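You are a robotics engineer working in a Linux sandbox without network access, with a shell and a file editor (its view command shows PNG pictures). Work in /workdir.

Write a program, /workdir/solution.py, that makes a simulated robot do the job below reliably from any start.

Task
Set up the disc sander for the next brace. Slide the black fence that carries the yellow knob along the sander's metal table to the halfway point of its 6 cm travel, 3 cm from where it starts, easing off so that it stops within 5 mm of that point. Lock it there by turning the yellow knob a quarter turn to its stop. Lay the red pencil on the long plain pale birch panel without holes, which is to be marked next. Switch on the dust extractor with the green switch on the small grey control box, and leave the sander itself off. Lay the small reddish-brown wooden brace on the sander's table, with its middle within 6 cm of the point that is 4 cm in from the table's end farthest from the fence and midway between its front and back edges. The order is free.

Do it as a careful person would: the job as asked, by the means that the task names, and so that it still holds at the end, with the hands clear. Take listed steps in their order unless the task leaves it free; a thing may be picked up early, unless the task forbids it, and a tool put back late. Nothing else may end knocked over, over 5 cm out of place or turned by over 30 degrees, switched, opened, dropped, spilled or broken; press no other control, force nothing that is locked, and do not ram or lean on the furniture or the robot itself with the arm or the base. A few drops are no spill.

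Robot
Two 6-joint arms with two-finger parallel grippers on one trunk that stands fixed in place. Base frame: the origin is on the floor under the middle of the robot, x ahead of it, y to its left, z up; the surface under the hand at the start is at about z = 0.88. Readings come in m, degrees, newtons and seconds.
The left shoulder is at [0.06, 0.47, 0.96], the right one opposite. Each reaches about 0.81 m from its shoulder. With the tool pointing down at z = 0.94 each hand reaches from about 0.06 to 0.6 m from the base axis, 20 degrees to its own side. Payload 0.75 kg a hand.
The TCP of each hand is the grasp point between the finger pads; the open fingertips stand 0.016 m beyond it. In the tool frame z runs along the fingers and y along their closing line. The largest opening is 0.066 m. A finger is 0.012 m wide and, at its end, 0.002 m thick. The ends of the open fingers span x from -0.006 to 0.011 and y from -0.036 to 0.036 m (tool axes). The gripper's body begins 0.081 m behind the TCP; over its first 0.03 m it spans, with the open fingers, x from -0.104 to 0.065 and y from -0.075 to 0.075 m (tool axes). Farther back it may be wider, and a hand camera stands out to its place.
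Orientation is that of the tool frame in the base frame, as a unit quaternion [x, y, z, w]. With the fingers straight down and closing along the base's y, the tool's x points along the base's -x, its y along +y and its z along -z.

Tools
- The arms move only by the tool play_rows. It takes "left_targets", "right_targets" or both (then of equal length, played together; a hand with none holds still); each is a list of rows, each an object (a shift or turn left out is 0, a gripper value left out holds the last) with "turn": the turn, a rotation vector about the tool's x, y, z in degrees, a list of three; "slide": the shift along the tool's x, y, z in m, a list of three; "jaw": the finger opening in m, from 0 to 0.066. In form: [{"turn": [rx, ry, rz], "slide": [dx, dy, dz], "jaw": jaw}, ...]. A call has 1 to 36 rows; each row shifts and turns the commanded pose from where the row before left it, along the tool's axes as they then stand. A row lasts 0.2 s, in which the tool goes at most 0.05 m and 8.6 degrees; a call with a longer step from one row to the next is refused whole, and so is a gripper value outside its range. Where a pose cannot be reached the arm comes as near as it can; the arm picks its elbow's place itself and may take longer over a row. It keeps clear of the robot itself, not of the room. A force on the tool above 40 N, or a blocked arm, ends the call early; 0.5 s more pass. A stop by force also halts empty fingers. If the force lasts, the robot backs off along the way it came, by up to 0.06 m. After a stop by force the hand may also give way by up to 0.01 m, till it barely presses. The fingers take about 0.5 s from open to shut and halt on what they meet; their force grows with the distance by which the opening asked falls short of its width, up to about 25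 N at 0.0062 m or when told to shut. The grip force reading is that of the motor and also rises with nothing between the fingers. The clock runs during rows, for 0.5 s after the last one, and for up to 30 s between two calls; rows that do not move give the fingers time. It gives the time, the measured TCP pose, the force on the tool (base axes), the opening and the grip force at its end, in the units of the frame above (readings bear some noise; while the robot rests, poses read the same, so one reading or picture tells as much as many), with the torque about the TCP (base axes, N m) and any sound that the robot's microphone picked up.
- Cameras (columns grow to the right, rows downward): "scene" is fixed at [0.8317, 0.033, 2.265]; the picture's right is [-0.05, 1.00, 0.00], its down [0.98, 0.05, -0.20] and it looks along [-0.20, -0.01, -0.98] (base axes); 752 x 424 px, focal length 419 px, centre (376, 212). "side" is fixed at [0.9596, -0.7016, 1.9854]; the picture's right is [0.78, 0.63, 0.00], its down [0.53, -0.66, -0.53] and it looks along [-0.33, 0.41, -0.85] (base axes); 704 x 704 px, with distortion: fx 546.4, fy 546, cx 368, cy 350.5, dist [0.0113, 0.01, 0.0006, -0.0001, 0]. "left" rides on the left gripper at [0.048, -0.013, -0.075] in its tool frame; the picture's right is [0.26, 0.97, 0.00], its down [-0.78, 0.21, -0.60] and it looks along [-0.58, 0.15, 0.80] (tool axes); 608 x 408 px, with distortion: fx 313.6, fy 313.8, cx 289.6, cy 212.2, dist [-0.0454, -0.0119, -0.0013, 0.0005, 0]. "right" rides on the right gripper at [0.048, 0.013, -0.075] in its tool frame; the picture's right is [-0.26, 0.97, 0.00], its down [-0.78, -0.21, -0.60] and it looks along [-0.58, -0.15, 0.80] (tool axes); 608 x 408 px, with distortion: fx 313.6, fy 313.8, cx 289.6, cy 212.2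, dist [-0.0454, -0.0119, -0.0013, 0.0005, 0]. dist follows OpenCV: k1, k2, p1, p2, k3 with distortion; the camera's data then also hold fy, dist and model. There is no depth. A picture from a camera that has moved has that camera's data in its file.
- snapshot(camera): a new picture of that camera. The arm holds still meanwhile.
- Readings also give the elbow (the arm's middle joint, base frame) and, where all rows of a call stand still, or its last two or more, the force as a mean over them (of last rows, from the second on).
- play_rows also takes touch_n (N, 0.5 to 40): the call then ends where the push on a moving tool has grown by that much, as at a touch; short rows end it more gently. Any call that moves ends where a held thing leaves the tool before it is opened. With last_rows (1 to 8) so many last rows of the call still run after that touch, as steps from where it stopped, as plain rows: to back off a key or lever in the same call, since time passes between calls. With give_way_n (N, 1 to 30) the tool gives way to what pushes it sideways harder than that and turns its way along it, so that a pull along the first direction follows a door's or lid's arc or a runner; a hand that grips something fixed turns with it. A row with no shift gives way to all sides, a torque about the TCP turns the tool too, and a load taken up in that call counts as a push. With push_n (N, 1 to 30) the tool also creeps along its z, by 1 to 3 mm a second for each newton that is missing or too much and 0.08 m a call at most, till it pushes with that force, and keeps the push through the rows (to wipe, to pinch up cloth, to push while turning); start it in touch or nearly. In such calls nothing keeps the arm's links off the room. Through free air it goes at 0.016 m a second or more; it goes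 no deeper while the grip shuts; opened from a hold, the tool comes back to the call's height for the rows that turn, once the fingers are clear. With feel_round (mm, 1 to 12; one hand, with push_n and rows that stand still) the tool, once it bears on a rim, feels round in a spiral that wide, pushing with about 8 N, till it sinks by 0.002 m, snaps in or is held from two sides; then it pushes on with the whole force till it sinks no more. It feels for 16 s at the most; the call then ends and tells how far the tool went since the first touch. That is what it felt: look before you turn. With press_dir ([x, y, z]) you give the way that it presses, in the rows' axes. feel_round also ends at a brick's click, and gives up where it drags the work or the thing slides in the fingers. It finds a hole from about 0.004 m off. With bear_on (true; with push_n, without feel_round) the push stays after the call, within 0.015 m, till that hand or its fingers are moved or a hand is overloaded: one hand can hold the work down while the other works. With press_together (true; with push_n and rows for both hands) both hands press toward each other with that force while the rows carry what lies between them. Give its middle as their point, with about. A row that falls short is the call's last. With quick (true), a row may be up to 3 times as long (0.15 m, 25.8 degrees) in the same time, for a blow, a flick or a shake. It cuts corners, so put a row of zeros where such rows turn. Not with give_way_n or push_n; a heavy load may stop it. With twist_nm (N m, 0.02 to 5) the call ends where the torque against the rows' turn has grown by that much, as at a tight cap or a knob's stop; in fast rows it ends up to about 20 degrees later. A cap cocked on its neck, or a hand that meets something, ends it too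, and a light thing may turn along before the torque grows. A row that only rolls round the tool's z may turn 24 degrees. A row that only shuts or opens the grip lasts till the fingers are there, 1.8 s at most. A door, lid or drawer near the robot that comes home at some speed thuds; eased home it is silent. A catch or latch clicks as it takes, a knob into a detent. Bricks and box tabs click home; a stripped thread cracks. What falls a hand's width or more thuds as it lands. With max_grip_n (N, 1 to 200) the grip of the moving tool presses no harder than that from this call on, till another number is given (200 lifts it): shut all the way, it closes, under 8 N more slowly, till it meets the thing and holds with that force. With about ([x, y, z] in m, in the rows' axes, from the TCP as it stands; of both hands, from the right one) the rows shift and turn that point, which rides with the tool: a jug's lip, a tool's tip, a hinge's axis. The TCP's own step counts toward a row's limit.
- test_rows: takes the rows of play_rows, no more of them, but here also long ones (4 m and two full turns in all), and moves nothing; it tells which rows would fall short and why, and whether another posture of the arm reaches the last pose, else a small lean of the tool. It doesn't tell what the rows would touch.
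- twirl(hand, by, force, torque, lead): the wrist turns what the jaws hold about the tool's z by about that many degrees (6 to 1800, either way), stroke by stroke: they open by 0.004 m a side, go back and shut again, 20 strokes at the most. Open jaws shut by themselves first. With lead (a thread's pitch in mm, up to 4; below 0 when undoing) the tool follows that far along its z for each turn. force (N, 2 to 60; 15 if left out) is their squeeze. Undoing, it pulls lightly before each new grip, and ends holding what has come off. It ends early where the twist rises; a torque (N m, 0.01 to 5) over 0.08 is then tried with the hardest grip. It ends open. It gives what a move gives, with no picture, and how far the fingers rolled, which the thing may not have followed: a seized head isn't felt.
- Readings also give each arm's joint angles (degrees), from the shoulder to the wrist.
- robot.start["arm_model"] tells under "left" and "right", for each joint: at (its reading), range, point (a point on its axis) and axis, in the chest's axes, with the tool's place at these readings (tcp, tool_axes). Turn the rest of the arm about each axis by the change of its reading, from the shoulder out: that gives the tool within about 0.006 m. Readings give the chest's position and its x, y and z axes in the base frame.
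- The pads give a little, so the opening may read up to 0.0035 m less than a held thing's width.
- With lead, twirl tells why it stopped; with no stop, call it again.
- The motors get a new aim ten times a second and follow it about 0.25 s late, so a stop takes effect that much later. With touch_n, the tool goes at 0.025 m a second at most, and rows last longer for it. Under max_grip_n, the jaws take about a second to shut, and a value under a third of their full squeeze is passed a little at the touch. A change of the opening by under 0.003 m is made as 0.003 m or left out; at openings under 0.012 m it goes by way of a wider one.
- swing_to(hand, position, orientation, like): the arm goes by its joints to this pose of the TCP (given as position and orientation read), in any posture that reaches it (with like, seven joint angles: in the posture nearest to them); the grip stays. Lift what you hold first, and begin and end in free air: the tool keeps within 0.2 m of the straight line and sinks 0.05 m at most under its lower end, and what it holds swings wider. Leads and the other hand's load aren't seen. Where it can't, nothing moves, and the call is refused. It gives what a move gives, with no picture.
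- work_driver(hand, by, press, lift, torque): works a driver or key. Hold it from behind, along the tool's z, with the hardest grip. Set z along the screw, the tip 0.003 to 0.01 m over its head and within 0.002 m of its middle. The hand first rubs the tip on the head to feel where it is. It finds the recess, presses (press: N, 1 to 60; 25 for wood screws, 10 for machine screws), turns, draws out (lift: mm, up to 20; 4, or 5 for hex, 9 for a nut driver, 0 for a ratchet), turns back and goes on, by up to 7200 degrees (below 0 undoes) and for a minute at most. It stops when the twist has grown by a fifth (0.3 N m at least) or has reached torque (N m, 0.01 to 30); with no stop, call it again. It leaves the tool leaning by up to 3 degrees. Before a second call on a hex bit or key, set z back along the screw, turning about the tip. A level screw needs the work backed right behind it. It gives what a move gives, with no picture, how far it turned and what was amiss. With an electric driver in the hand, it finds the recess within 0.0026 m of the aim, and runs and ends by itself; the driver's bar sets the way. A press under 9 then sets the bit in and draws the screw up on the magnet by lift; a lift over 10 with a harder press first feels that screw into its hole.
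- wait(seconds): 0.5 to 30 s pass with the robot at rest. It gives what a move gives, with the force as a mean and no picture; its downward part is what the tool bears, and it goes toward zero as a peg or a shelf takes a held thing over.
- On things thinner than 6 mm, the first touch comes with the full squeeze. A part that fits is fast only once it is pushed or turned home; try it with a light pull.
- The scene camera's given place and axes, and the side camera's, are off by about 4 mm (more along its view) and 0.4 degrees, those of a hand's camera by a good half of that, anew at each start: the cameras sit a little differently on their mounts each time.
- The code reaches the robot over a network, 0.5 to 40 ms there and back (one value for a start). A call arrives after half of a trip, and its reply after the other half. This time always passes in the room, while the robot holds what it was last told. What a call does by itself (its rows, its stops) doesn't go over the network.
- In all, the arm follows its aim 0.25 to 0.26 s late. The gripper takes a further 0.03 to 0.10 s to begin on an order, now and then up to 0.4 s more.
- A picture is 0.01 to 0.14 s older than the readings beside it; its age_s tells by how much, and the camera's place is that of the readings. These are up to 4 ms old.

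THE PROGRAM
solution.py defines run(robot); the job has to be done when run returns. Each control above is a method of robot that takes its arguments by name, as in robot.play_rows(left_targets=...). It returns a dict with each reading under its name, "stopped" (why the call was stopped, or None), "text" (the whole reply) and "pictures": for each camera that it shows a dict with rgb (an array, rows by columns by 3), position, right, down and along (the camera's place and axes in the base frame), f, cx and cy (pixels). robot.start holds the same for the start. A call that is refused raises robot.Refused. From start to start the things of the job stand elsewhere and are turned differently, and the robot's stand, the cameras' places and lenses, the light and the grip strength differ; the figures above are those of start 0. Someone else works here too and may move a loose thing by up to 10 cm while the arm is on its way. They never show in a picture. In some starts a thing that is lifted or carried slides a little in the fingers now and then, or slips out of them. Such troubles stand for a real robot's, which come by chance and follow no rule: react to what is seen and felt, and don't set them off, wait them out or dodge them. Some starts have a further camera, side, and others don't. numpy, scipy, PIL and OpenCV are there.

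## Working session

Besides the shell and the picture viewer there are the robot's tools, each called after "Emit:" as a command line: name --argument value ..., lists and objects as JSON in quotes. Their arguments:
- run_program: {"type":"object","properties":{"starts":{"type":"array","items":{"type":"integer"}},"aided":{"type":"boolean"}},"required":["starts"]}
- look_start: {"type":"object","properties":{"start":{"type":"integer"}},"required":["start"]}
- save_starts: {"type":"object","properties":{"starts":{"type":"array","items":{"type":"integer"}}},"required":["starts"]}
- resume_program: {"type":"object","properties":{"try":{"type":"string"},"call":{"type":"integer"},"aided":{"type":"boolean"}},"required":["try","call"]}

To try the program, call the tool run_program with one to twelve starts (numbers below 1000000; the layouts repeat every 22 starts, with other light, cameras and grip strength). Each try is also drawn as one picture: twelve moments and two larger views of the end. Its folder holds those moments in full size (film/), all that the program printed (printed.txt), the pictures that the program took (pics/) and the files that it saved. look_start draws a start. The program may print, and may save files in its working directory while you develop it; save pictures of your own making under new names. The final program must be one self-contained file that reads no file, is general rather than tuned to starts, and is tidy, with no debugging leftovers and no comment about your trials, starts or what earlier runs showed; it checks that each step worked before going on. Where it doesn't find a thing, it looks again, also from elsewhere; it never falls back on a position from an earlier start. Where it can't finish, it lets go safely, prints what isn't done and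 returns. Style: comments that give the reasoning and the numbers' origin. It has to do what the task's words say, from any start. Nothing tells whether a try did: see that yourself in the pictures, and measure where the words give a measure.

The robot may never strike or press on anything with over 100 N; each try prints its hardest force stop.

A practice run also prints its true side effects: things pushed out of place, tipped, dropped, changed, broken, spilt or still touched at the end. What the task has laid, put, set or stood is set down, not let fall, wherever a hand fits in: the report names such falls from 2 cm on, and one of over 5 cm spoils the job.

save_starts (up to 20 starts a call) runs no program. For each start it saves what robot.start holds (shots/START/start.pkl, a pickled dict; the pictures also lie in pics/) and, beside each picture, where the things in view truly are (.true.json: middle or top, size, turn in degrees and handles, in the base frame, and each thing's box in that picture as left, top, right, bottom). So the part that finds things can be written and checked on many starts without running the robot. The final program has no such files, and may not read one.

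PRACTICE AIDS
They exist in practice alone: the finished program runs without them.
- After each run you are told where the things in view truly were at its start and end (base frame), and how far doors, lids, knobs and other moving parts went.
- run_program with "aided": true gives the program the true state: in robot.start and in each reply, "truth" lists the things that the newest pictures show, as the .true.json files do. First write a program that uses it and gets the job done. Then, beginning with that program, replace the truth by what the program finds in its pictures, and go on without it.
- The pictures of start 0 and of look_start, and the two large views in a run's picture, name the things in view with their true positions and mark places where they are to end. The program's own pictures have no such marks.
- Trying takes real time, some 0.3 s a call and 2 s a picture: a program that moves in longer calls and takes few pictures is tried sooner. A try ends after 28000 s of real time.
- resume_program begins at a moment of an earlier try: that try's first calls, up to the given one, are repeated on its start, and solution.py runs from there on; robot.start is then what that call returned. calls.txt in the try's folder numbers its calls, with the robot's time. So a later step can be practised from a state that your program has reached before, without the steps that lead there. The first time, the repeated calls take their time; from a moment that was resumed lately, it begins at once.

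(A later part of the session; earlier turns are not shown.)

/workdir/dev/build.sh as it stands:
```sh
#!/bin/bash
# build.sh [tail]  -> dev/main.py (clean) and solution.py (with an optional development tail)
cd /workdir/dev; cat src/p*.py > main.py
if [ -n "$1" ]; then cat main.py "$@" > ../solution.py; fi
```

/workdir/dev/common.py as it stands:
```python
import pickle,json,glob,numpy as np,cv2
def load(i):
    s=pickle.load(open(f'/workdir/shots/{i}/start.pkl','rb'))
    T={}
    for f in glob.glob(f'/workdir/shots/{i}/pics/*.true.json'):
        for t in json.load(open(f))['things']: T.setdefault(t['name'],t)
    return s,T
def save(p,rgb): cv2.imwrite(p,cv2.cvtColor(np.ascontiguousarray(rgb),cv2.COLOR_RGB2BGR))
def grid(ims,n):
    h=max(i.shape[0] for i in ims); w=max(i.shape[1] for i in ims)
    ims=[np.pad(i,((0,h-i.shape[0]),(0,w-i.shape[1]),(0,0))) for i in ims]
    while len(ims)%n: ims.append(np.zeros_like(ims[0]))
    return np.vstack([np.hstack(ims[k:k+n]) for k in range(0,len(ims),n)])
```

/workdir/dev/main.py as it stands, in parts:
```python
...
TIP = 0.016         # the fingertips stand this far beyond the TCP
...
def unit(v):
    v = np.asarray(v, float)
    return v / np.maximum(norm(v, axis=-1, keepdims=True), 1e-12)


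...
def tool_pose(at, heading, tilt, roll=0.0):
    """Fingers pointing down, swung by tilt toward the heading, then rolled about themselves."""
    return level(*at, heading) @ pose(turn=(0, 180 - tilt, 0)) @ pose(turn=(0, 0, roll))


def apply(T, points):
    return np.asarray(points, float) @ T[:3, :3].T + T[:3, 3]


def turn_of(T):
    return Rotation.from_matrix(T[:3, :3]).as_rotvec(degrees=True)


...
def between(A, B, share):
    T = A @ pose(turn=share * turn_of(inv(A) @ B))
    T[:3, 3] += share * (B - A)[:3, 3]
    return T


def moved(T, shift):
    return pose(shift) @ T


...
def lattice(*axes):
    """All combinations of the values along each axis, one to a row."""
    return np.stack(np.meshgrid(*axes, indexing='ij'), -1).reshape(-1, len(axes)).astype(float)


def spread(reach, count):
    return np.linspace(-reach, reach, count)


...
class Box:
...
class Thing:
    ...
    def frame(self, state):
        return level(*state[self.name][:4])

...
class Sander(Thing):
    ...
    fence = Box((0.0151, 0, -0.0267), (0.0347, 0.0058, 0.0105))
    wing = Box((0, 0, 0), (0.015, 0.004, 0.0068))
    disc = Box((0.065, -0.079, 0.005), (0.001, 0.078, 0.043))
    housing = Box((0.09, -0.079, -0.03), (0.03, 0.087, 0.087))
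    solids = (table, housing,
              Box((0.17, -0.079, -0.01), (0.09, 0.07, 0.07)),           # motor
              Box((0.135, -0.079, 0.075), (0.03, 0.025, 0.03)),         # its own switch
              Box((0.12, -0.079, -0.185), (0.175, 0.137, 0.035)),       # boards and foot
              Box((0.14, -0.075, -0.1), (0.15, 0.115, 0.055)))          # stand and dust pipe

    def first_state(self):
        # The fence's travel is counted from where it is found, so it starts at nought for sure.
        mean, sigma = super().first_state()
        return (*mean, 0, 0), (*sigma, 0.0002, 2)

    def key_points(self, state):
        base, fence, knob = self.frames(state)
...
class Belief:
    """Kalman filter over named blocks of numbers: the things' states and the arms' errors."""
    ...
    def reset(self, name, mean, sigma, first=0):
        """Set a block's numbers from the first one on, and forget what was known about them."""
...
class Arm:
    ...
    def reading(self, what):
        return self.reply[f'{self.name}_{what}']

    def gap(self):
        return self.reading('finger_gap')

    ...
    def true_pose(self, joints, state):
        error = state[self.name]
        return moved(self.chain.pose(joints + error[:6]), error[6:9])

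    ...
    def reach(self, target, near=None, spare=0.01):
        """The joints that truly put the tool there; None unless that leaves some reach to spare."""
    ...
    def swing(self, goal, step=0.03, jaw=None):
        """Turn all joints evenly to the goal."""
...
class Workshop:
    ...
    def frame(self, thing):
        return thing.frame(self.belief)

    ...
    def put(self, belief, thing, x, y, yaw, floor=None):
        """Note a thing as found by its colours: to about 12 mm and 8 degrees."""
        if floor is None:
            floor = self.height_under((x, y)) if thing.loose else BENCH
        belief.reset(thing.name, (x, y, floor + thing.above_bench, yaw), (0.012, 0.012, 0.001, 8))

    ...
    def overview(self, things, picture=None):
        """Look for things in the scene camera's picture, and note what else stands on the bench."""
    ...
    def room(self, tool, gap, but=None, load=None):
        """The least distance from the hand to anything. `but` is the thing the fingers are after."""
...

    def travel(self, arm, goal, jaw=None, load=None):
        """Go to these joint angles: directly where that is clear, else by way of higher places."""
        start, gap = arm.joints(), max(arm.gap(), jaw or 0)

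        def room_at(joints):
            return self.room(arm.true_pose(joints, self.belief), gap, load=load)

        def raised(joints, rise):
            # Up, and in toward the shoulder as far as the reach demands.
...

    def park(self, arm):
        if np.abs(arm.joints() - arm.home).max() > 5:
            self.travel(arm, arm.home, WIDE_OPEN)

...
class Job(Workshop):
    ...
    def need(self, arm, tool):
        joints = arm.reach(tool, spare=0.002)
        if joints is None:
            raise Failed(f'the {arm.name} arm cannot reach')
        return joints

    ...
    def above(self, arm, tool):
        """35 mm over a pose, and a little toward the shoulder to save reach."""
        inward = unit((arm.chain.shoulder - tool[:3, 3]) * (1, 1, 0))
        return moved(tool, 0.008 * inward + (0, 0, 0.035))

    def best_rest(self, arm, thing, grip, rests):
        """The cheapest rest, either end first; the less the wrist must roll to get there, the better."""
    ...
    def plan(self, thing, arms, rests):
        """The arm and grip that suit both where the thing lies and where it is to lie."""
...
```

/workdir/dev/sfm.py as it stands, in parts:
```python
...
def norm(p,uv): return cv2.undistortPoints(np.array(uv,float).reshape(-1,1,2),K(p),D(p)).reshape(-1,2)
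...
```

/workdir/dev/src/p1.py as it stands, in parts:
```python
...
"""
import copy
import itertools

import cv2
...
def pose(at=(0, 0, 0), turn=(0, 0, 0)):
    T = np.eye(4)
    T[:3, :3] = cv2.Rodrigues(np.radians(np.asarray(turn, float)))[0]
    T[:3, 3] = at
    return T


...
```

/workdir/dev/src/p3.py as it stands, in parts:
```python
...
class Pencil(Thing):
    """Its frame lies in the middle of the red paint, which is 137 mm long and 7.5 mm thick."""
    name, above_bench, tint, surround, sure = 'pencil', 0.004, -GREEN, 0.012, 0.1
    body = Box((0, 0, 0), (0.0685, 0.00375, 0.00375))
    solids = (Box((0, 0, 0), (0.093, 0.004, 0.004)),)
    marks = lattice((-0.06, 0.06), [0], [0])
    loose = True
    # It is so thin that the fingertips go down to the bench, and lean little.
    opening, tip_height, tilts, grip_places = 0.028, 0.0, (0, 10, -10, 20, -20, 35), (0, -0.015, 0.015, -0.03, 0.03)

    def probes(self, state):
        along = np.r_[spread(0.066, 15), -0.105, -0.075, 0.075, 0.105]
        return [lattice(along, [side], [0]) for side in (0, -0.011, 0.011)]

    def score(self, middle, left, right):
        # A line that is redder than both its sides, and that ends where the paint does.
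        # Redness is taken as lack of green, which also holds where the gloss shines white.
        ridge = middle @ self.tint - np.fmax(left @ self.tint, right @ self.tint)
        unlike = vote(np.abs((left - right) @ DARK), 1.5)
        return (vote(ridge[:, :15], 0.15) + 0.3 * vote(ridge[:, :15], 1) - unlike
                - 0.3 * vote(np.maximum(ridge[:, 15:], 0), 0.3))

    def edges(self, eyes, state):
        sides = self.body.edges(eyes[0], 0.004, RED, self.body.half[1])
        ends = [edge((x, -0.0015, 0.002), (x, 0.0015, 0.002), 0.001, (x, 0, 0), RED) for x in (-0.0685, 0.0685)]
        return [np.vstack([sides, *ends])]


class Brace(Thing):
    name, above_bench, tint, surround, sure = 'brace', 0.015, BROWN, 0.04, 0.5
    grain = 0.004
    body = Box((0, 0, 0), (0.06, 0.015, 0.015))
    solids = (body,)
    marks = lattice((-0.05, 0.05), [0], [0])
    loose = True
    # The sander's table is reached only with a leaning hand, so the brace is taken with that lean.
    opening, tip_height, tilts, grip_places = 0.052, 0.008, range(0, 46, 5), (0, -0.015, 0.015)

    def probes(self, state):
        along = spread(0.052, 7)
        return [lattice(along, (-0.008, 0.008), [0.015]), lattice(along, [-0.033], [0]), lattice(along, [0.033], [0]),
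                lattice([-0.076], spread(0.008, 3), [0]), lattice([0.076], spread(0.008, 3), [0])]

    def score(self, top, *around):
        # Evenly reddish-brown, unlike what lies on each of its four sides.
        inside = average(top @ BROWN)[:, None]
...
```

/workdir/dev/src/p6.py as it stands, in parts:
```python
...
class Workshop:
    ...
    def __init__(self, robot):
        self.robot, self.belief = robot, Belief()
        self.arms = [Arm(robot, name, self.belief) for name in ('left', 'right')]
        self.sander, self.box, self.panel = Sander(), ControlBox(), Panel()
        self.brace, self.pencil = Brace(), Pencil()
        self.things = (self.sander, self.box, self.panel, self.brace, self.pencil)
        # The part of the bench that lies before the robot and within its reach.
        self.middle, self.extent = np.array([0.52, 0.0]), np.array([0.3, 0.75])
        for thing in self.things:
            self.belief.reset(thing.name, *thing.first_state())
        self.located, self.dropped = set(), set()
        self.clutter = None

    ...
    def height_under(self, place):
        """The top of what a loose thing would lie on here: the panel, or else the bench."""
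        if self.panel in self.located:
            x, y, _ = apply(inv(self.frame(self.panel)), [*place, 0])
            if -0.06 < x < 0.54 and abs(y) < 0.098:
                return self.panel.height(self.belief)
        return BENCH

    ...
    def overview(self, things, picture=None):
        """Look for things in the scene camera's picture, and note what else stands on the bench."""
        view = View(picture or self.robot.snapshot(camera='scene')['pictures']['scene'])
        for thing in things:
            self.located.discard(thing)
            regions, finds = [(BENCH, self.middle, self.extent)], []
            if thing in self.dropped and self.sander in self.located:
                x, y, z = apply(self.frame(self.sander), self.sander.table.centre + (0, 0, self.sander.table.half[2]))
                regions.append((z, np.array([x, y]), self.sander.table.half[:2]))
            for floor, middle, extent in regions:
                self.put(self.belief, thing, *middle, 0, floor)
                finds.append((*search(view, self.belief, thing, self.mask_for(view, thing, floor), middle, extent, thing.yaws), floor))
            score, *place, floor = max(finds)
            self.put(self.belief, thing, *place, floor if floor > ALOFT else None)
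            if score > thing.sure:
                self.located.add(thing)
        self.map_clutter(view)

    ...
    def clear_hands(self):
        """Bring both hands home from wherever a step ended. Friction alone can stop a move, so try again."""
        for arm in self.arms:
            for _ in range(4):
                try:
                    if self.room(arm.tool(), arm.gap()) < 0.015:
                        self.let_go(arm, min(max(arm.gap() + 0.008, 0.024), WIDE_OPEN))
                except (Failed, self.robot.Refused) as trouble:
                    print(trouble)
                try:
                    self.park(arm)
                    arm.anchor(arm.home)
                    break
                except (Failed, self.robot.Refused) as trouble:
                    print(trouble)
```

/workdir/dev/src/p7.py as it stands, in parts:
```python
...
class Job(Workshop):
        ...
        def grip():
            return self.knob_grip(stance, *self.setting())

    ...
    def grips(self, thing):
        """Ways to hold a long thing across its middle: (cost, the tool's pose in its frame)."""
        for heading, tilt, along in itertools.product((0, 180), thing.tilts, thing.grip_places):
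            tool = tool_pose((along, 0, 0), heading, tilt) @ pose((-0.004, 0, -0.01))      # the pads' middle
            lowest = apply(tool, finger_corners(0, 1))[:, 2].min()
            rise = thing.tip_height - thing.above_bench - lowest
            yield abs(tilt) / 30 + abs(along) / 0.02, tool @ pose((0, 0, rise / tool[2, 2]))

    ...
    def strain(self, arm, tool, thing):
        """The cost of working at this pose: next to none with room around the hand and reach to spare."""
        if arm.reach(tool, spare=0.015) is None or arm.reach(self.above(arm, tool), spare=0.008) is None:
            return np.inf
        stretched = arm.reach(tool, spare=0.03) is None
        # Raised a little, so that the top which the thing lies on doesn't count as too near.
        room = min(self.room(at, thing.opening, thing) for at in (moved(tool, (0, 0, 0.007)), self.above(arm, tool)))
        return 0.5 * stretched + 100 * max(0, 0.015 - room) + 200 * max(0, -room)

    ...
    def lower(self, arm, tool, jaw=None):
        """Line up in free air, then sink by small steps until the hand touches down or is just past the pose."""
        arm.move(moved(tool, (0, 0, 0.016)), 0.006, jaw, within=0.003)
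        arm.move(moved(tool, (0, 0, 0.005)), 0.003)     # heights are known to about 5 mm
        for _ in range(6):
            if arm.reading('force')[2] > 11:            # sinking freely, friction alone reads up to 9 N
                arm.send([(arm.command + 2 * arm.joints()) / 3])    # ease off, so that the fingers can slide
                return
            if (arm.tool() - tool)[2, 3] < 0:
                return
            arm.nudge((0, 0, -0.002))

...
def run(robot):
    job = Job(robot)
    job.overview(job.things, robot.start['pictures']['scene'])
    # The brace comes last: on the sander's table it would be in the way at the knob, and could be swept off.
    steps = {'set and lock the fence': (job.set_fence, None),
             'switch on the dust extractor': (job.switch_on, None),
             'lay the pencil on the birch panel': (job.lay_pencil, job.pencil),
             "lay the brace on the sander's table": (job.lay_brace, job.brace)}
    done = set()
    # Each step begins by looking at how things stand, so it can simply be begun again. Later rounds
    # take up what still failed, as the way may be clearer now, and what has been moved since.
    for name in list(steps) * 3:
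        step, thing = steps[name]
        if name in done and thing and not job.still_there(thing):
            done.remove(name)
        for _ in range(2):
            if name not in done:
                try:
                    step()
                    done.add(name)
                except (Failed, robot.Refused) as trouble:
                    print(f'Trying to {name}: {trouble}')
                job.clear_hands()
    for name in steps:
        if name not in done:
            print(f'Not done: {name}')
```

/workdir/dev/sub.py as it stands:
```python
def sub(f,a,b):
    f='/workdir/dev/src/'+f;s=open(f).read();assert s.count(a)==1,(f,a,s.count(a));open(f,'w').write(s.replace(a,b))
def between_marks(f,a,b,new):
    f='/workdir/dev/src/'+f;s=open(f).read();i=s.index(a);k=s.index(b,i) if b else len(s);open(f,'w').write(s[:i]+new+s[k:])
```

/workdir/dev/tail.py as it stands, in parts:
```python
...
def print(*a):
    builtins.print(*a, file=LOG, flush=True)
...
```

View /workdir/runs/022_start9/film.png

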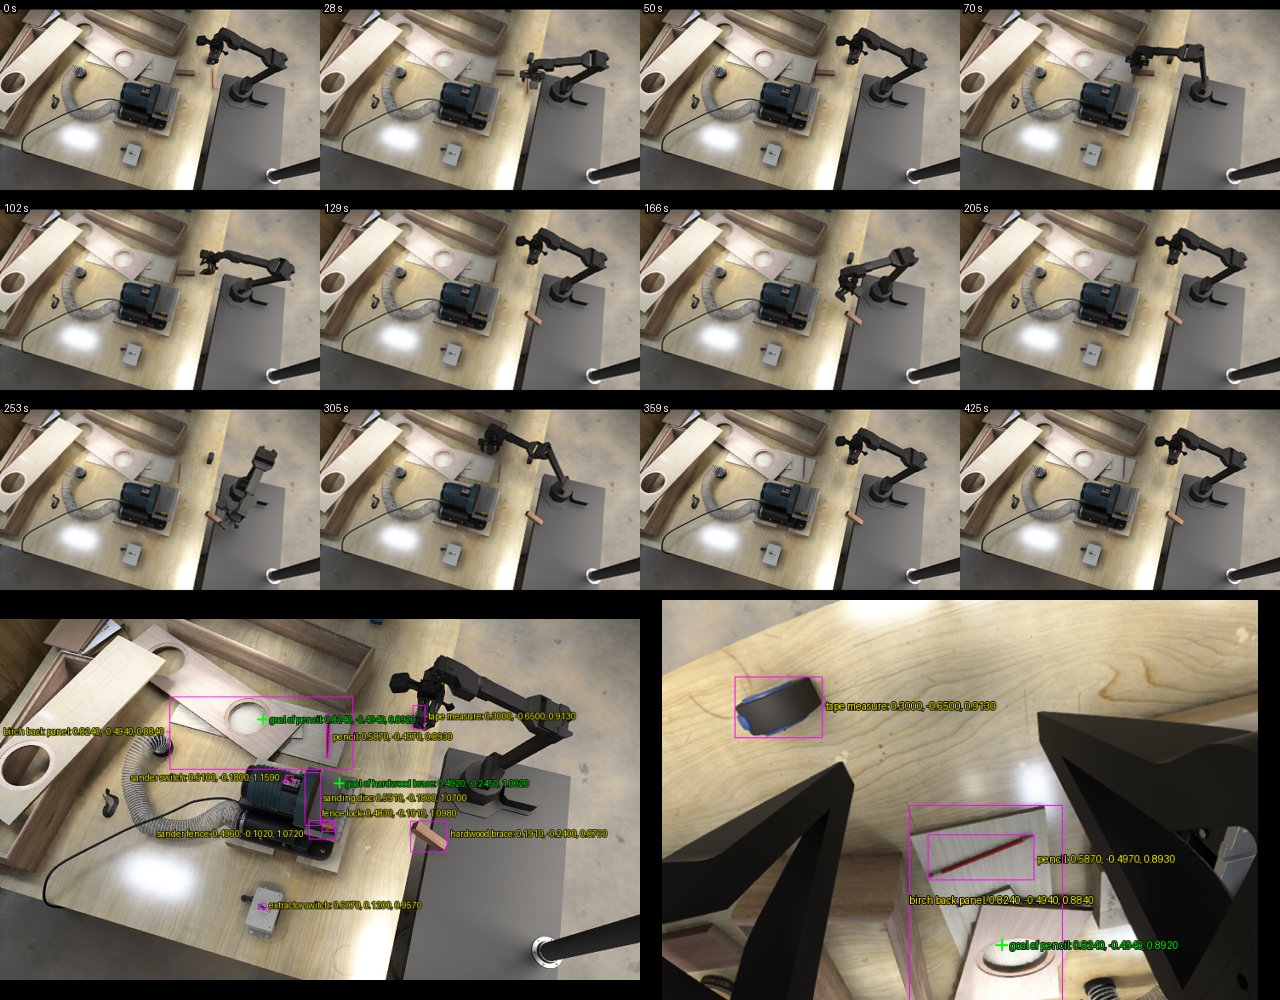

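```bash
cd /workdir/dev; grep '^#[0-9]' ../runs/022_start14/log.txt | cut -c1-170; cat t_plan.py | head -60; grep -n "" ../runs/022_start14/calls.txt | sed -n 88,100p | cut -c1-200
```

```text
#1 r pan ok q [0.81 0.81 0.81] sup [0.81] u 0.5 [ 572.2 -338.7  889. ] [-3.7] d [10.1 -5.2  3.6] 
#2 r pen ok q [0.87 0.87 0.87 0.87] sup [0.87] u 0.3 [ 331.1 -273.8  884. ] [-25.6] d [-2.1  1.5  0.2]  true [0.33, -0.272, 0.884] -25.0
#3 r pen ok q [0.89 0.89 0.89 0.8 ] sup [0.89] u 0.4 [ 331.2 -272.9  884. ] [-25.7] d [-0.1 -0.8 -0.6]  true [0.33, -0.272, 0.884] -25.0
#4 r pan ok q [0.84 0.84 0.84] sup [0.84] u 0.8 [ 574.5 -336.5  889. ] [-2.6] d [-2.  -0.7  1.1] 
#5 r pen ok q [0.84 0.84 0.84 0.85] sup [0.85] u 0.5 [ 454.7 -280.3  884.1] [-8.9] d [ 1.7 -4.  -1.6]  true [0.458, -0.283, 0.907] -8.0
#6 r pen ok q [0.66 0.66 0.66 0.71] sup [0.73] u 2.5 [ 455.  -279.9  884.6] [-10.] d [ 0.6 -1.7 -2.1]  true [0.458, -0.283, 0.907] -8.0
#7 r san ok q [0.78 0.78 0.78] sup [0.83 0.77 0.83] u 1.9 [ 482.5   50.  1099.9] [ 0.3 -0.1 -0.7] d [-1.8  3.  -1.6]  true 0.0 true 0.0
#8 r bra ok q [0.22 0.8  0.8  0.86] sup [0.87] u 1.5 [ 416.5 -279.8  894.7] [-76.1] d [11.1 58.8 -0.9]  true [0.41, -0.283, 0.895] 104.0
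#9 r bra ok q [0.77 0.77 0.77 0.77] sup [0.77] u 1.1 [ 417.5 -279.9  894.8] [-75.9] d [-1.9  1.9 -0.3]  true [0.41, -0.283, 0.895] 104.0
#10 r bra ok q [0.85 0.85 0.85 0.57] sup [0.85] u 0.7 [ 417.2 -279.9  894.8] [-75.9] d [ 0.2 -0.5 -0.9]  true [0.41, -0.284, 0.895] 104.0
#12 r bra ok q [0.79 0.79 0.79 0.8 ] sup [0.8] u 1.0 [ 491.8  -86.6 1076.9] [60.4] d [ 2.8  2.2 -2. ]  true [0.485, -0.091, 1.077] -120.0
#13 r pan ok q [0.89 0.89 0.89] sup [0.89] u 0.3 [ 581.8 -334.1  888.6] [-1.1] d [ 0.5 -1.  -0.6] 
#14 r pen ok q [0.01 0.01 0.01 0.79] sup [0.8] u 1.7 [ 483.2 -314.6  883.3] [-75.8] d [24.  33.1 -4.2]  true [0.48, -0.324, 0.884] -76.0
#15 r pen ok q [0.79 0.8  0.79 0.85] sup [0.85] u 0.7 [ 483.3 -314.7  883.2] [-75.3] d [ 1.8 -0.9  0.4]  true [0.48, -0.324, 0.884] -76.0
#16 r pen ok q [0.9  0.9  0.9  0.82] sup [0.91] u 1.4 [ 483.3 -314.7  883.1] [-75.5] d [ 0.2 -1.5  1.3]  true [0.48, -0.324, 0.884] -76.0
#17 r pen ok q [0.87 0.87 0.86 0.86] sup [0.88] u 2.2 [ 584.8 -345.   892.6] [103.6] d [-9.9 -1.2 10.7]  true [0.574, -0.334, 0.893] 103.0
import sys,time,types
from main import *
from common import *
np.set_printoptions(suppress=True,linewidth=200,precision=2)
ims=[]
def ht(T): return f"h{np.degrees(np.arctan2(-T[1,0],-T[0,0])):.0f} t{np.degrees(np.arcsin(-T[2,0])):.0f}"
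for i in map(int,sys.argv[1:]):
    s,T=load(i);t0=time.time();job=Job(types.SimpleNamespace(start=s));job.overview(job.things,s['pictures']['scene'])
    arm,st=job.knob_stance(job.arms);a2,t2=job.lever_stance(job.arms);job.belief.reset('sander',(.03,90),(1,1),4)
    out=f'{i} {len(job.located)} {arm.name[0]}{st[1]} {a2.name[0]}{t2}'
    for th,rests in((job.brace,job.brace_rests),(job.pencil,job.pencil_rests)):
        try: arm,g=job.plan(th,job.arms,list(rests()))
        except Failed as e: out+=str(e);continue
        c,r=job.best_rest(arm,th,g,list(rests()));P=job.frame(th)@g;Q=r@g
        vs=[[round(float(arm.sight(arm.true_pose(q,job.belief),x.key_points(job.belief))),2) for q in job.viewpoints(arm,x,at,(.12,.14,.09))][:1] for x,at in((th,P),(job.sander if th is job.brace else job.panel,Q))]
        out+=f' | {th.name[:3]} {arm.name[0]} {ht(P)} dx{g[0,3]*1e3:.0f} room {job.room(P,th.opening,th)*1e3:.0f} -> {ht(Q)} room {job.room(Q,th.opening,th)*1e3:.0f} c{c:.1f} el{arm.reach(Q)[2]:.0f} {vs}'
    print(out,f'{time.time()-t0:.0f}s',flush=True)
    ims.append(np.dstack([np.clip(job.clutter*20000,0,255).astype(np.uint8)]*3)[100:240])
save('/workdir/pics/a.png',grid(ims,5))
88:88 175.3 s play_rows
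89:89 176.4 s play_rows
90:90 176.5 s snapshot
91:91 179.4 s play_rows
92:92 180.4 s play_rows
93:93 182.0 s play_rows
94:94 182.7 s play_rows
95:95 183.9 s play_rows
96:96 185.8 s play_rows
97:97 188.0 s play_rows
98:98 195.8 s play_rows
99:99 199.2 s play_rows
100:100 201.1 s play_rows
```

```bash
cd /workdir/dev; cat > /tmp/e.py <<'EOF'
import sys; sys.path.insert(0,'/workdir/dev')
from sub import *
between_marks('p6.py',"    def travel(self","    def park(",'''    def route(self, arm, start, goal, gap, load=None):
        """The stops on a way between two postures: none where the direct way is clear, else higher places."""
        def tool_at(joints):
            return arm.true_pose(joints, self.belief)

        def raised(joints, rise):
            # Up, and in toward the shoulder as far as the reach demands.
            tool = tool_at(joints)
            inward = unit((arm.chain.shoulder - tool[:3, 3]) * (1, 1, 0))
            options = (arm.reach(moved(tool, back * inward + (0, 0, rise)), joints) for back in np.arange(0, 0.2, 0.02))
            return next((joints for joints in options if joints is not None), None)

        def detours(end):
            tucked = np.r_[end[0], arm.home[1:5], end[5]]
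            stops = [raised(end, rise) for rise in (0.03, 0.06, 0.12, 0.19, 0.23)] + [tucked]
            return [[]] + [[joints] for joints in stops if joints is not None]

        def effort(stops):
            # Short and low ways first: what slips from the fingers should not fall far, nor off the bench's front.
            places = np.array([tool_at(joints)[:3, 3] for joints in stops])
            length = norm(np.diff(places, axis=0), axis=1).sum() + 0.03 * len(stops)
            return length + (places[:, 2].max() if load is None else 4 * (places[:, 2].max() - places[:, 0].min()))

        # The margin covers the arm's errors and its sway. An end of the way may itself be closer
        # to something than that; from there the way must gain 1 mm of room for each 5 mm that it goes.
        margin = 0.03 if load is None else 0.02
        ends = [(tool[:3, 3], self.room(tool, gap, load=load) - 0.003) for tool in map(tool_at, (start, goal))]

        def spare(stops, enough):
            least = 0.0
            for a, b in zip(stops, stops[1:]):
                for share in np.linspace(0, 1, int(np.abs(b - a).max() / 3) + 3):
                    tool = tool_at(a + share * (b - a))
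                    wanted = min(margin, *[room + 0.2 * norm(tool[:3, 3] - place) for place, room in ends])
                    least = min(least, self.room(tool, gap, load=load) - wanted)
                    if least <= enough:
                        return least
            return least

        best = (-np.inf, None)
        for stops in sorted(([start, *a, *b, goal] for a in detours(start) for b in detours(goal)), key=effort):
            best = max(best, (spare(stops, best[0]), stops), key=first)
            if best[0] == 0:
                break
        return best[1][1:]

    def travel(self, arm, goal, jaw=None, load=None):
        for joints in self.route(arm, arm.joints(), goal, max(arm.gap(), jaw or 0), load):
            arm.swing(joints, 0.03 if load is None else 0.02, jaw)

''')
sub('p3.py',"Box((0.14, -0.075, -0.1), (0.15, 0.115, 0.055)))          # stand and dust pipe","Box((0.125, -0.075, -0.1), (0.165, 0.115, 0.055)))        # all that is under the table")
EOF
python3 /tmp/e.py; ./build.sh; cat > t_route.py <<'EOF'
import sys,time,types,pickle,os
from main import *
from common import *
np.set_printoptions(suppress=True,linewidth=200,precision=2)
for i in map(int,sys.argv[1:]):
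    s,T=load(i);job=Job(types.SimpleNamespace(start=s));job.overview(job.things,s['pictures']['scene'])
    job.belief.reset('sander',(.03,90),(1,1),4); out=f'{i:2d}'
    for th,rests in((job.pencil,job.pencil_rests),(job.brace,job.brace_rests)):
        arm,g=job.plan(th,job.arms,list(rests()))
        c,r=job.best_rest(arm,th,g,list(rests()));P=job.frame(th)@g;Q=r@g
        job.located.discard(th)
        ld = apply(inv(g), lattice(spread(th.solids[0].half[0], 7), *[spread(th.body.half[1], 2)] * 2)); ld2=np.vstack([ld, ld + (0, 0, 0.02)])
        a,b=job.need(arm,job.above(arm,P)),job.need(arm,job.above(arm,Q)); gap=2*th.body.half[1]
        t0=time.time(); st=[a]+job.route(arm,a,b,gap,ld2); dt=time.time()-t0
        Ts=[arm.true_pose(x+u*(y-x),job.belief) for x,y in zip(st,st[1:]) for u in np.linspace(0,1,40)]
        rooms=[job.room(T,gap,load=ld) for T in Ts]; pl=np.array([T[:3,3] for T in Ts])
        out+=f' | {th.name[:3]} n{len(st)-1} room {rooms[0]*1e3:.0f} {min(rooms)*1e3:.0f} {rooms[-1]*1e3:.0f} zmax {pl[:,2].max():.3f} xmin {pl[:,0].min():.2f} roll {b[5]-a[5]:4.0f} {dt:.1f}s'
        job.put(job.belief,th,*r[:2,3],turn_of(r)[2],r[2,3]-th.above_bench); job.located.add(th)
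    print(out,flush=True)
EOF
(python3 t_route.py 0 1 2 3 4 5 6 7 8 9 10 > /tmp/a.txt &  python3 t_route.py 11 12 13 14 15 16 17 18 19 20 21 > /tmp/b.txt; wait); cat /tmp/a.txt /tmp/b.txt
```

```text
 0 | pen n3 room 35 31 32 zmax 1.007 xmin 0.36 roll  -16 0.2s | bra n3 room 35 19 19 zmax 1.184 xmin 0.44 roll   70 0.4s
 1 | pen n2 room 7 7 20 zmax 1.051 xmin 0.37 roll   32 0.2s | bra n2 room 35 19 19 zmax 1.244 xmin 0.43 roll -148 0.9s
 2 | pen n3 room 28 28 32 zmax 0.980 xmin 0.36 roll   -5 0.1s | bra n3 room 35 19 19 zmax 1.244 xmin 0.43 roll   82 0.5s
 3 | pen n3 room 27 26 30 zmax 1.158 xmin 0.30 roll   53 0.6s | bra n2 room 35 19 19 zmax 1.244 xmin 0.40 roll  -52 0.6s
 4 | pen n2 room 18 18 22 zmax 1.159 xmin 0.27 roll    4 0.6s | bra n3 room 35 19 19 zmax 1.184 xmin 0.44 roll   59 0.3s
 5 | pen n3 room 35 21 21 zmax 1.019 xmin 0.29 roll  -20 0.2s | bra n3 room 35 19 19 zmax 1.244 xmin 0.44 roll   67 0.5s
 6 | pen n3 room 35 21 21 zmax 1.121 xmin 0.29 roll   66 0.5s | bra n3 room 35 19 19 zmax 1.184 xmin 0.43 roll   93 0.4s
 7 | pen n2 room 35 31 31 zmax 0.977 xmin 0.29 roll   -6 0.1s | bra n3 room 35 19 19 zmax 1.188 xmin 0.41 roll   48 0.5s
 8 | pen n2 room 33 31 32 zmax 0.975 xmin 0.31 roll  -34 0.1s | bra n3 room 35 19 19 zmax 1.244 xmin 0.43 roll -149 1.2s
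 9 | pen n2 room 35 21 30 zmax 0.994 xmin 0.25 roll    2 0.1s | bra n2 room 35 20 20 zmax 1.314 xmin 0.38 roll   -5 1.0s
10 | pen n3 room 35 30 30 zmax 1.012 xmin 0.29 roll   16 0.3s | bra n3 room 35 19 19 zmax 1.184 xmin 0.43 roll   24 0.4s
11 | pen n2 room 35 33 33 zmax 0.980 xmin 0.27 roll  -23 0.1s | bra n3 room 35 19 19 zmax 1.184 xmin 0.42 roll   38 0.5s
12 | pen n3 room 35 35 35 zmax 0.982 xmin 0.31 roll   73 0.2s | bra n3 room 35 18 18 zmax 1.184 xmin 0.44 roll   47 0.6s
13 | pen n3 room 35 27 31 zmax 1.130 xmin 0.25 roll  -24 0.6s | bra n3 room 35 19 19 zmax 1.184 xmin 0.46 roll -145 1.0s
14 | pen n3 room 35 25 31 zmax 0.998 xmin 0.32 roll   31 0.2s | bra n2 room 32 19 19 zmax 1.160 xmin 0.29 roll   82 0.5s
15 | pen n3 room 34 27 27 zmax 0.986 xmin 0.29 roll   58 0.1s | bra n3 room 35 19 19 zmax 1.314 xmin 0.37 roll   79 1.0s
16 | pen n3 room 35 25 26 zmax 0.983 xmin 0.34 roll  -12 0.1s | bra n3 room 35 19 19 zmax 1.244 xmin 0.44 roll   94 0.7s
17 | pen n2 room 35 23 35 zmax 0.976 xmin 0.29 roll    8 0.1s | bra n3 room 35 19 19 zmax 1.314 xmin 0.37 roll   70 0.9s
18 | pen n3 room 26 26 29 zmax 0.984 xmin 0.33 roll  -18 0.1s | bra n3 room 27 19 19 zmax 1.184 xmin 0.46 roll   87 0.5s
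19 | pen n3 room 35 30 30 zmax 0.984 xmin 0.34 roll   10 0.1s | bra n3 room 35 19 19 zmax 1.244 xmin 0.44 roll   82 0.5s
20 | pen n2 room 27 25 30 zmax 0.968 xmin 0.37 roll  -11 0.1s | bra n3 room 19 18 18 zmax 1.154 xmin 0.44 roll   82 0.3s
21 | pen n3 room 35 20 31 zmax 0.998 xmin 0.31 roll   36 0.2s | bra n2 room 30 18 18 zmax 1.162 xmin 0.29 roll   64 0.3s
```

```bash
cd /workdir/dev; cat > /tmp/e.py <<'EOF'
import sys; sys.path.insert(0,'/workdir/dev')
from sub import *
between_marks('p6.py',"    def route(self","    def travel(",'''    def detours(self, arm, end, other):
        """Stops near one end of a way: above it, toward the other end or the shoulder, or tucked in."""
        tool = arm.true_pose(end, self.belief)
        inward, onward = (unit((place - tool[:3, 3]) * (1, 1, 0))
                          for place in (arm.chain.shoulder, arm.chain.pose(other)[:3, 3]))
        shifts = [(0, 0, rise) for rise in (0.05, 0.12, 0.19, 0.23)]
        shifts += [(0, 0, rise) + aside for rise in (0.015, 0.04) for aside in (0.07 * inward, 0.14 * onward)]
        yield np.r_[end[0], arm.home[1:5], end[5]]
        for shift in shifts:
            # Farther in toward the shoulder, where the reach demands it.
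            options = (arm.reach(moved(tool, shift + back * inward), end) for back in np.arange(0, 0.2, 0.02))
            yield from itertools.islice((joints for joints in options if joints is not None), 1)

    def route(self, arm, start, goal, gap, load=None):
        """The stops of the easiest clear way between two postures; if none is clear, of the least tight one."""
        outs, ins = ([[]] + [[joints] for joints in self.detours(arm, *ends)] for ends in ((start, goal), (goal, start)))
        ends = [arm.true_pose(joints, self.belief) for joints in (start, goal)]
        rooms = [self.room(tool, gap, load=load) for tool in ends]

        @functools.cache
        def lack(a, b):
            # A margin of 20 to 30 mm covers the arm's errors and its sway. An end may itself be
            # closer to something than that; from there the way must gain 1 mm in every 10.
            a, b, worst = np.array(a), np.array(b), 0.0
            for share in np.linspace(0, 1, int(np.abs(b - a).max() / 4) + 3):
                tool = arm.true_pose(a + share * (b - a), self.belief)
                near_ends = [room - 0.004 + 0.1 * norm((tool - end)[:3, 3]) for room, end in zip(rooms, ends)]
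                worst = max(worst, min(0.03 if load is None else 0.02, *near_ends) - self.room(tool, gap, load=load))
            return worst

        def effort(stops):
            # Short and low ways first: what slips from the fingers should not fall far, nor off the bench's front.
            places = np.array([arm.chain.pose(joints)[:3, 3] for joints in stops])
            length = norm(np.diff(places, axis=0), axis=1).sum() + 0.03 * len(stops)
            return length + (places[:, 2].max() if load is None else 4 * (places[:, 2].max() - places[:, 0].min()))

        best = (np.inf, None)
        for stops in sorted(([start, *a, *b, goal] for a in outs for b in ins), key=effort):
            legs = [(tuple(a), tuple(b)) for a, b in zip(stops, stops[1:])]
            if all(lack(*leg) < best[0] for leg in legs):
                best = (max(lack(*leg) for leg in legs), stops)
            if best[0] == 0:
                break
        return best[1][1:]

''')
sub('p1.py',"import copy\n","import copy\nimport functools\n")
EOF
python3 /tmp/e.py; ./build.sh; python3 --version; (python3 t_route.py 0 1 2 3 4 5 6 7 8 9 10 > /tmp/a.txt &  python3 t_route.py 11 12 13 14 15 16 17 18 19 20 21 > /tmp/b.txt; wait); cat /tmp/a.txt /tmp/b.txt
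```

```text
Python 3.13.15
 0 | pen n2 room 35 28 32 zmax 0.980 xmin 0.36 roll  -16 0.1s | bra n3 room 35 19 19 zmax 1.139 xmin 0.44 roll   70 0.2s
 1 | pen n1 room 7 7 20 zmax 0.944 xmin 0.37 roll   32 0.1s | bra n3 room 35 19 19 zmax 1.139 xmin 0.44 roll -148 0.3s
 2 | pen n2 room 28 28 32 zmax 0.984 xmin 0.36 roll   -5 0.2s | bra n3 room 35 19 19 zmax 1.139 xmin 0.43 roll   82 0.2s
 3 | pen n3 room 27 19 30 zmax 1.121 xmin 0.31 roll   53 0.8s | bra n2 room 35 19 19 zmax 1.139 xmin 0.43 roll  -52 0.2s
 4 | pen n2 room 18 18 22 zmax 1.159 xmin 0.27 roll    4 0.5s | bra n2 room 35 19 19 zmax 1.134 xmin 0.44 roll   59 0.2s
 5 | pen n2 room 35 21 21 zmax 0.971 xmin 0.29 roll  -20 0.1s | bra n2 room 35 19 19 zmax 1.139 xmin 0.44 roll   67 0.1s
 6 | pen n3 room 35 21 21 zmax 1.060 xmin 0.25 roll   66 0.7s | bra n2 room 35 19 19 zmax 1.139 xmin 0.43 roll   93 0.2s
 7 | pen n2 room 35 31 31 zmax 0.980 xmin 0.29 roll   -6 0.1s | bra n2 room 35 19 19 zmax 1.139 xmin 0.41 roll   48 0.2s
 8 | pen n2 room 33 32 32 zmax 0.980 xmin 0.31 roll  -34 0.2s | bra n3 room 35 19 19 zmax 1.244 xmin 0.43 roll -149 1.4s
 9 | pen n2 room 35 25 30 zmax 0.980 xmin 0.25 roll    2 0.1s | bra n2 room 35 20 20 zmax 1.139 xmin 0.42 roll   -5 0.2s
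10 | pen n3 room 35 22 30 zmax 0.981 xmin 0.24 roll   16 0.4s | bra n2 room 35 19 19 zmax 1.139 xmin 0.43 roll   24 0.1s
11 | pen n2 room 35 33 33 zmax 0.971 xmin 0.27 roll  -23 0.1s | bra n2 room 35 19 19 zmax 1.139 xmin 0.42 roll   38 0.2s
12 | pen n3 room 35 30 35 zmax 0.980 xmin 0.31 roll   73 0.4s | bra n3 room 35 18 18 zmax 1.139 xmin 0.42 roll   47 0.4s
13 | pen n3 room 35 22 31 zmax 1.051 xmin 0.25 roll  -24 0.6s | bra n3 room 35 19 19 zmax 1.172 xmin 0.39 roll -145 1.4s
14 | pen n2 room 35 29 31 zmax 0.980 xmin 0.32 roll   31 0.1s | bra n3 room 32 19 19 zmax 1.139 xmin 0.39 roll   82 0.5s
15 | pen n2 room 34 27 27 zmax 0.989 xmin 0.29 roll   58 0.2s | bra n3 room 35 19 19 zmax 1.139 xmin 0.43 roll   79 0.2s
16 | pen n2 room 35 25 26 zmax 0.980 xmin 0.34 roll  -12 0.1s | bra n3 room 35 19 19 zmax 1.139 xmin 0.45 roll   94 0.3s
17 | pen n2 room 35 34 35 zmax 0.971 xmin 0.29 roll    8 0.2s | bra n2 room 35 18 19 zmax 1.172 xmin 0.46 roll   70 0.4s
18 | pen n2 room 26 26 29 zmax 0.987 xmin 0.33 roll  -18 0.2s | bra n3 room 27 19 19 zmax 1.174 xmin 0.46 roll   87 0.6s
19 | pen n2 room 35 30 30 zmax 0.980 xmin 0.34 roll   10 0.1s | bra n3 room 35 19 19 zmax 1.139 xmin 0.45 roll   82 0.2s
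20 | pen n2 room 27 25 30 zmax 0.980 xmin 0.37 roll  -11 0.1s | bra n2 room 19 18 18 zmax 1.140 xmin 0.44 roll   82 0.3s
21 | pen n3 room 35 24 31 zmax 1.002 xmin 0.31 roll   36 0.2s | bra n3 room 30 18 18 zmax 1.140 xmin 0.40 roll   64 0.4s
```

```bash
cd /workdir/dev; cat > /tmp/e.py <<'EOF'
import sys; sys.path.insert(0,'/workdir/dev')
from sub import *
sub('p7.py',"""            if arm.reading('force')[2] > 11:            # sinking freely, friction alone reads up to 9 N
""","""            # Sinking freely, friction reads as up to 9 N upward; at long reach as more, but mostly sideways.
            force = arm.reading('force')
            if force[2] > 11 + 0.3 * norm(force[:2]):
""")
sub('p3.py',"""    # It is so thin that the fingertips go down to the bench, and lean little.
    opening, tip_height, tilts, grip_places = 0.028, 0.0, (0, 10, -10, 20, -20, 35), (0, -0.015, 0.015, -0.03, 0.03)
""","""    # It is so thin that the fingertips go down to the bench, and lean little. Where it lies
    # close beside something, the hand comes down off-centre, so that one finger fits between.
    opening, tip_height, tilts = 0.028, 0.0, (0, 10, -10, 20, -20, 35)
    grip_places = lattice(spread(0.03, 5), spread(0.007, 3))
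""")
sub('p3.py',"""    opening, tip_height, tilts, grip_places = 0.052, 0.008, range(0, 46, 5), (0, -0.015, 0.015)
""","""    opening, tip_height, tilts = 0.052, 0.008, range(0, 46, 5)
    grip_places = lattice(spread(0.015, 3), [0])
""")
sub('p7.py',"""        for heading, tilt, along in itertools.product((0, 180), thing.tilts, thing.grip_places):
            tool = tool_pose((along, 0, 0), heading, tilt) @""","""        for heading, tilt, (along, aside) in itertools.product((0, 180), thing.tilts, thing.grip_places):
            tool = tool_pose((along, aside, 0), heading, tilt) @""")
sub('p7.py',"yield abs(tilt) / 30 + abs(along) / 0.02, tool","yield abs(tilt) / 30 + abs(along) / 0.02 + abs(aside) / 0.007, tool")
sub('p7.py',"""        return 0.5 * stretched + 100""","""        # A fingertip that came down on the panel's edge would close above what lies beside the panel.
        tips = apply(tool, lattice([0.004], spread(thing.opening / 2 + 0.005, 2), [TIP]))
        perched = any(self.height_under(tip[:2]) > tip[2] + 0.005 for tip in tips)
        return 0.5 * stretched + 3 * perched + 100""")
sub('p7.py',"""        self.located.discard(thing)
        return grip
""","""        self.located.discard(thing)
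        grip[1, 3] = 0      # closing has centred it
        return grip
""")
for f in ('p6.py','p7.py'):
    p='/workdir/dev/src/'+f; s=open(p).read()
    s=s.replace("except (Failed, self.robot.Refused) as","except self.troubles as").replace("except (Failed, robot.Refused) as","except job.troubles as"); open(p,'w').write(s)
sub('p6.py',"""        self.robot, self.belief = robot, Belief()
""","""        self.robot, self.belief = robot, Belief()
        self.troubles = (Failed, robot.Refused, ValueError)     # the last is a fit that can't be solved
""")
EOF
python3 /tmp/e.py; sed -i "s/self.at = .*/self.at = {'pencil': self.rng.integers(14, 24), 'brace': self.rng.integers(16, 30)}/" exp_drop.py;  ./build.sh tail.py exp_drop.py;  (python3 t_plan.py 0 1 3 4 > /tmp/a.txt &  python3 t_plan.py 6 9 13 20 > /tmp/b.txt; wait); cat /tmp/a.txt /tmp/b.txt
```

```text
Traceback (most recent call last):
  File "/workdir/dev/t_plan.py", line 8, in <module>
    s,T=load(i);t0=time.time();job=Job(types.SimpleNamespace(start=s));job.overview(job.things,s['pictures']['scene'])
                                   ~~~^^^^^^^^^^^^^^^^^^^^^^^^^^^^^^^^
  File "/workdir/dev/main.py", line 1272, in __init__
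    super().__init__(robot)
    ~~~~~~~~~~~~~~~~^^^^^^^
  File "/workdir/dev/main.py", line 1011, in __init__
    self.troubles = (Failed, robot.Refused, ValueError)     # the last is a fit that can't be solved
                             ^^^^^^^^^^^^^
AttributeError: 'types.SimpleNamespace' object has no attribute 'Refused'
Traceback (most recent call last):
  File "/workdir/dev/t_plan.py", line 8, in <module>
    s,T=load(i);t0=time.time();job=Job(types.SimpleNamespace(start=s));job.overview(job.things,s['pictures']['scene'])
                                   ~~~^^^^^^^^^^^^^^^^^^^^^^^^^^^^^^^^
  File "/workdir/dev/main.py", line 1272, in __init__
    super().__init__(robot)
    ~~~~~~~~~~~~~~~~^^^^^^^
  File "/workdir/dev/main.py", line 1011, in __init__
    self.troubles = (Failed, robot.Refused, ValueError)     # the last is a fit that can't be solved
                             ^^^^^^^^^^^^^
AttributeError: 'types.SimpleNamespace' object has no attribute 'Refused'
```

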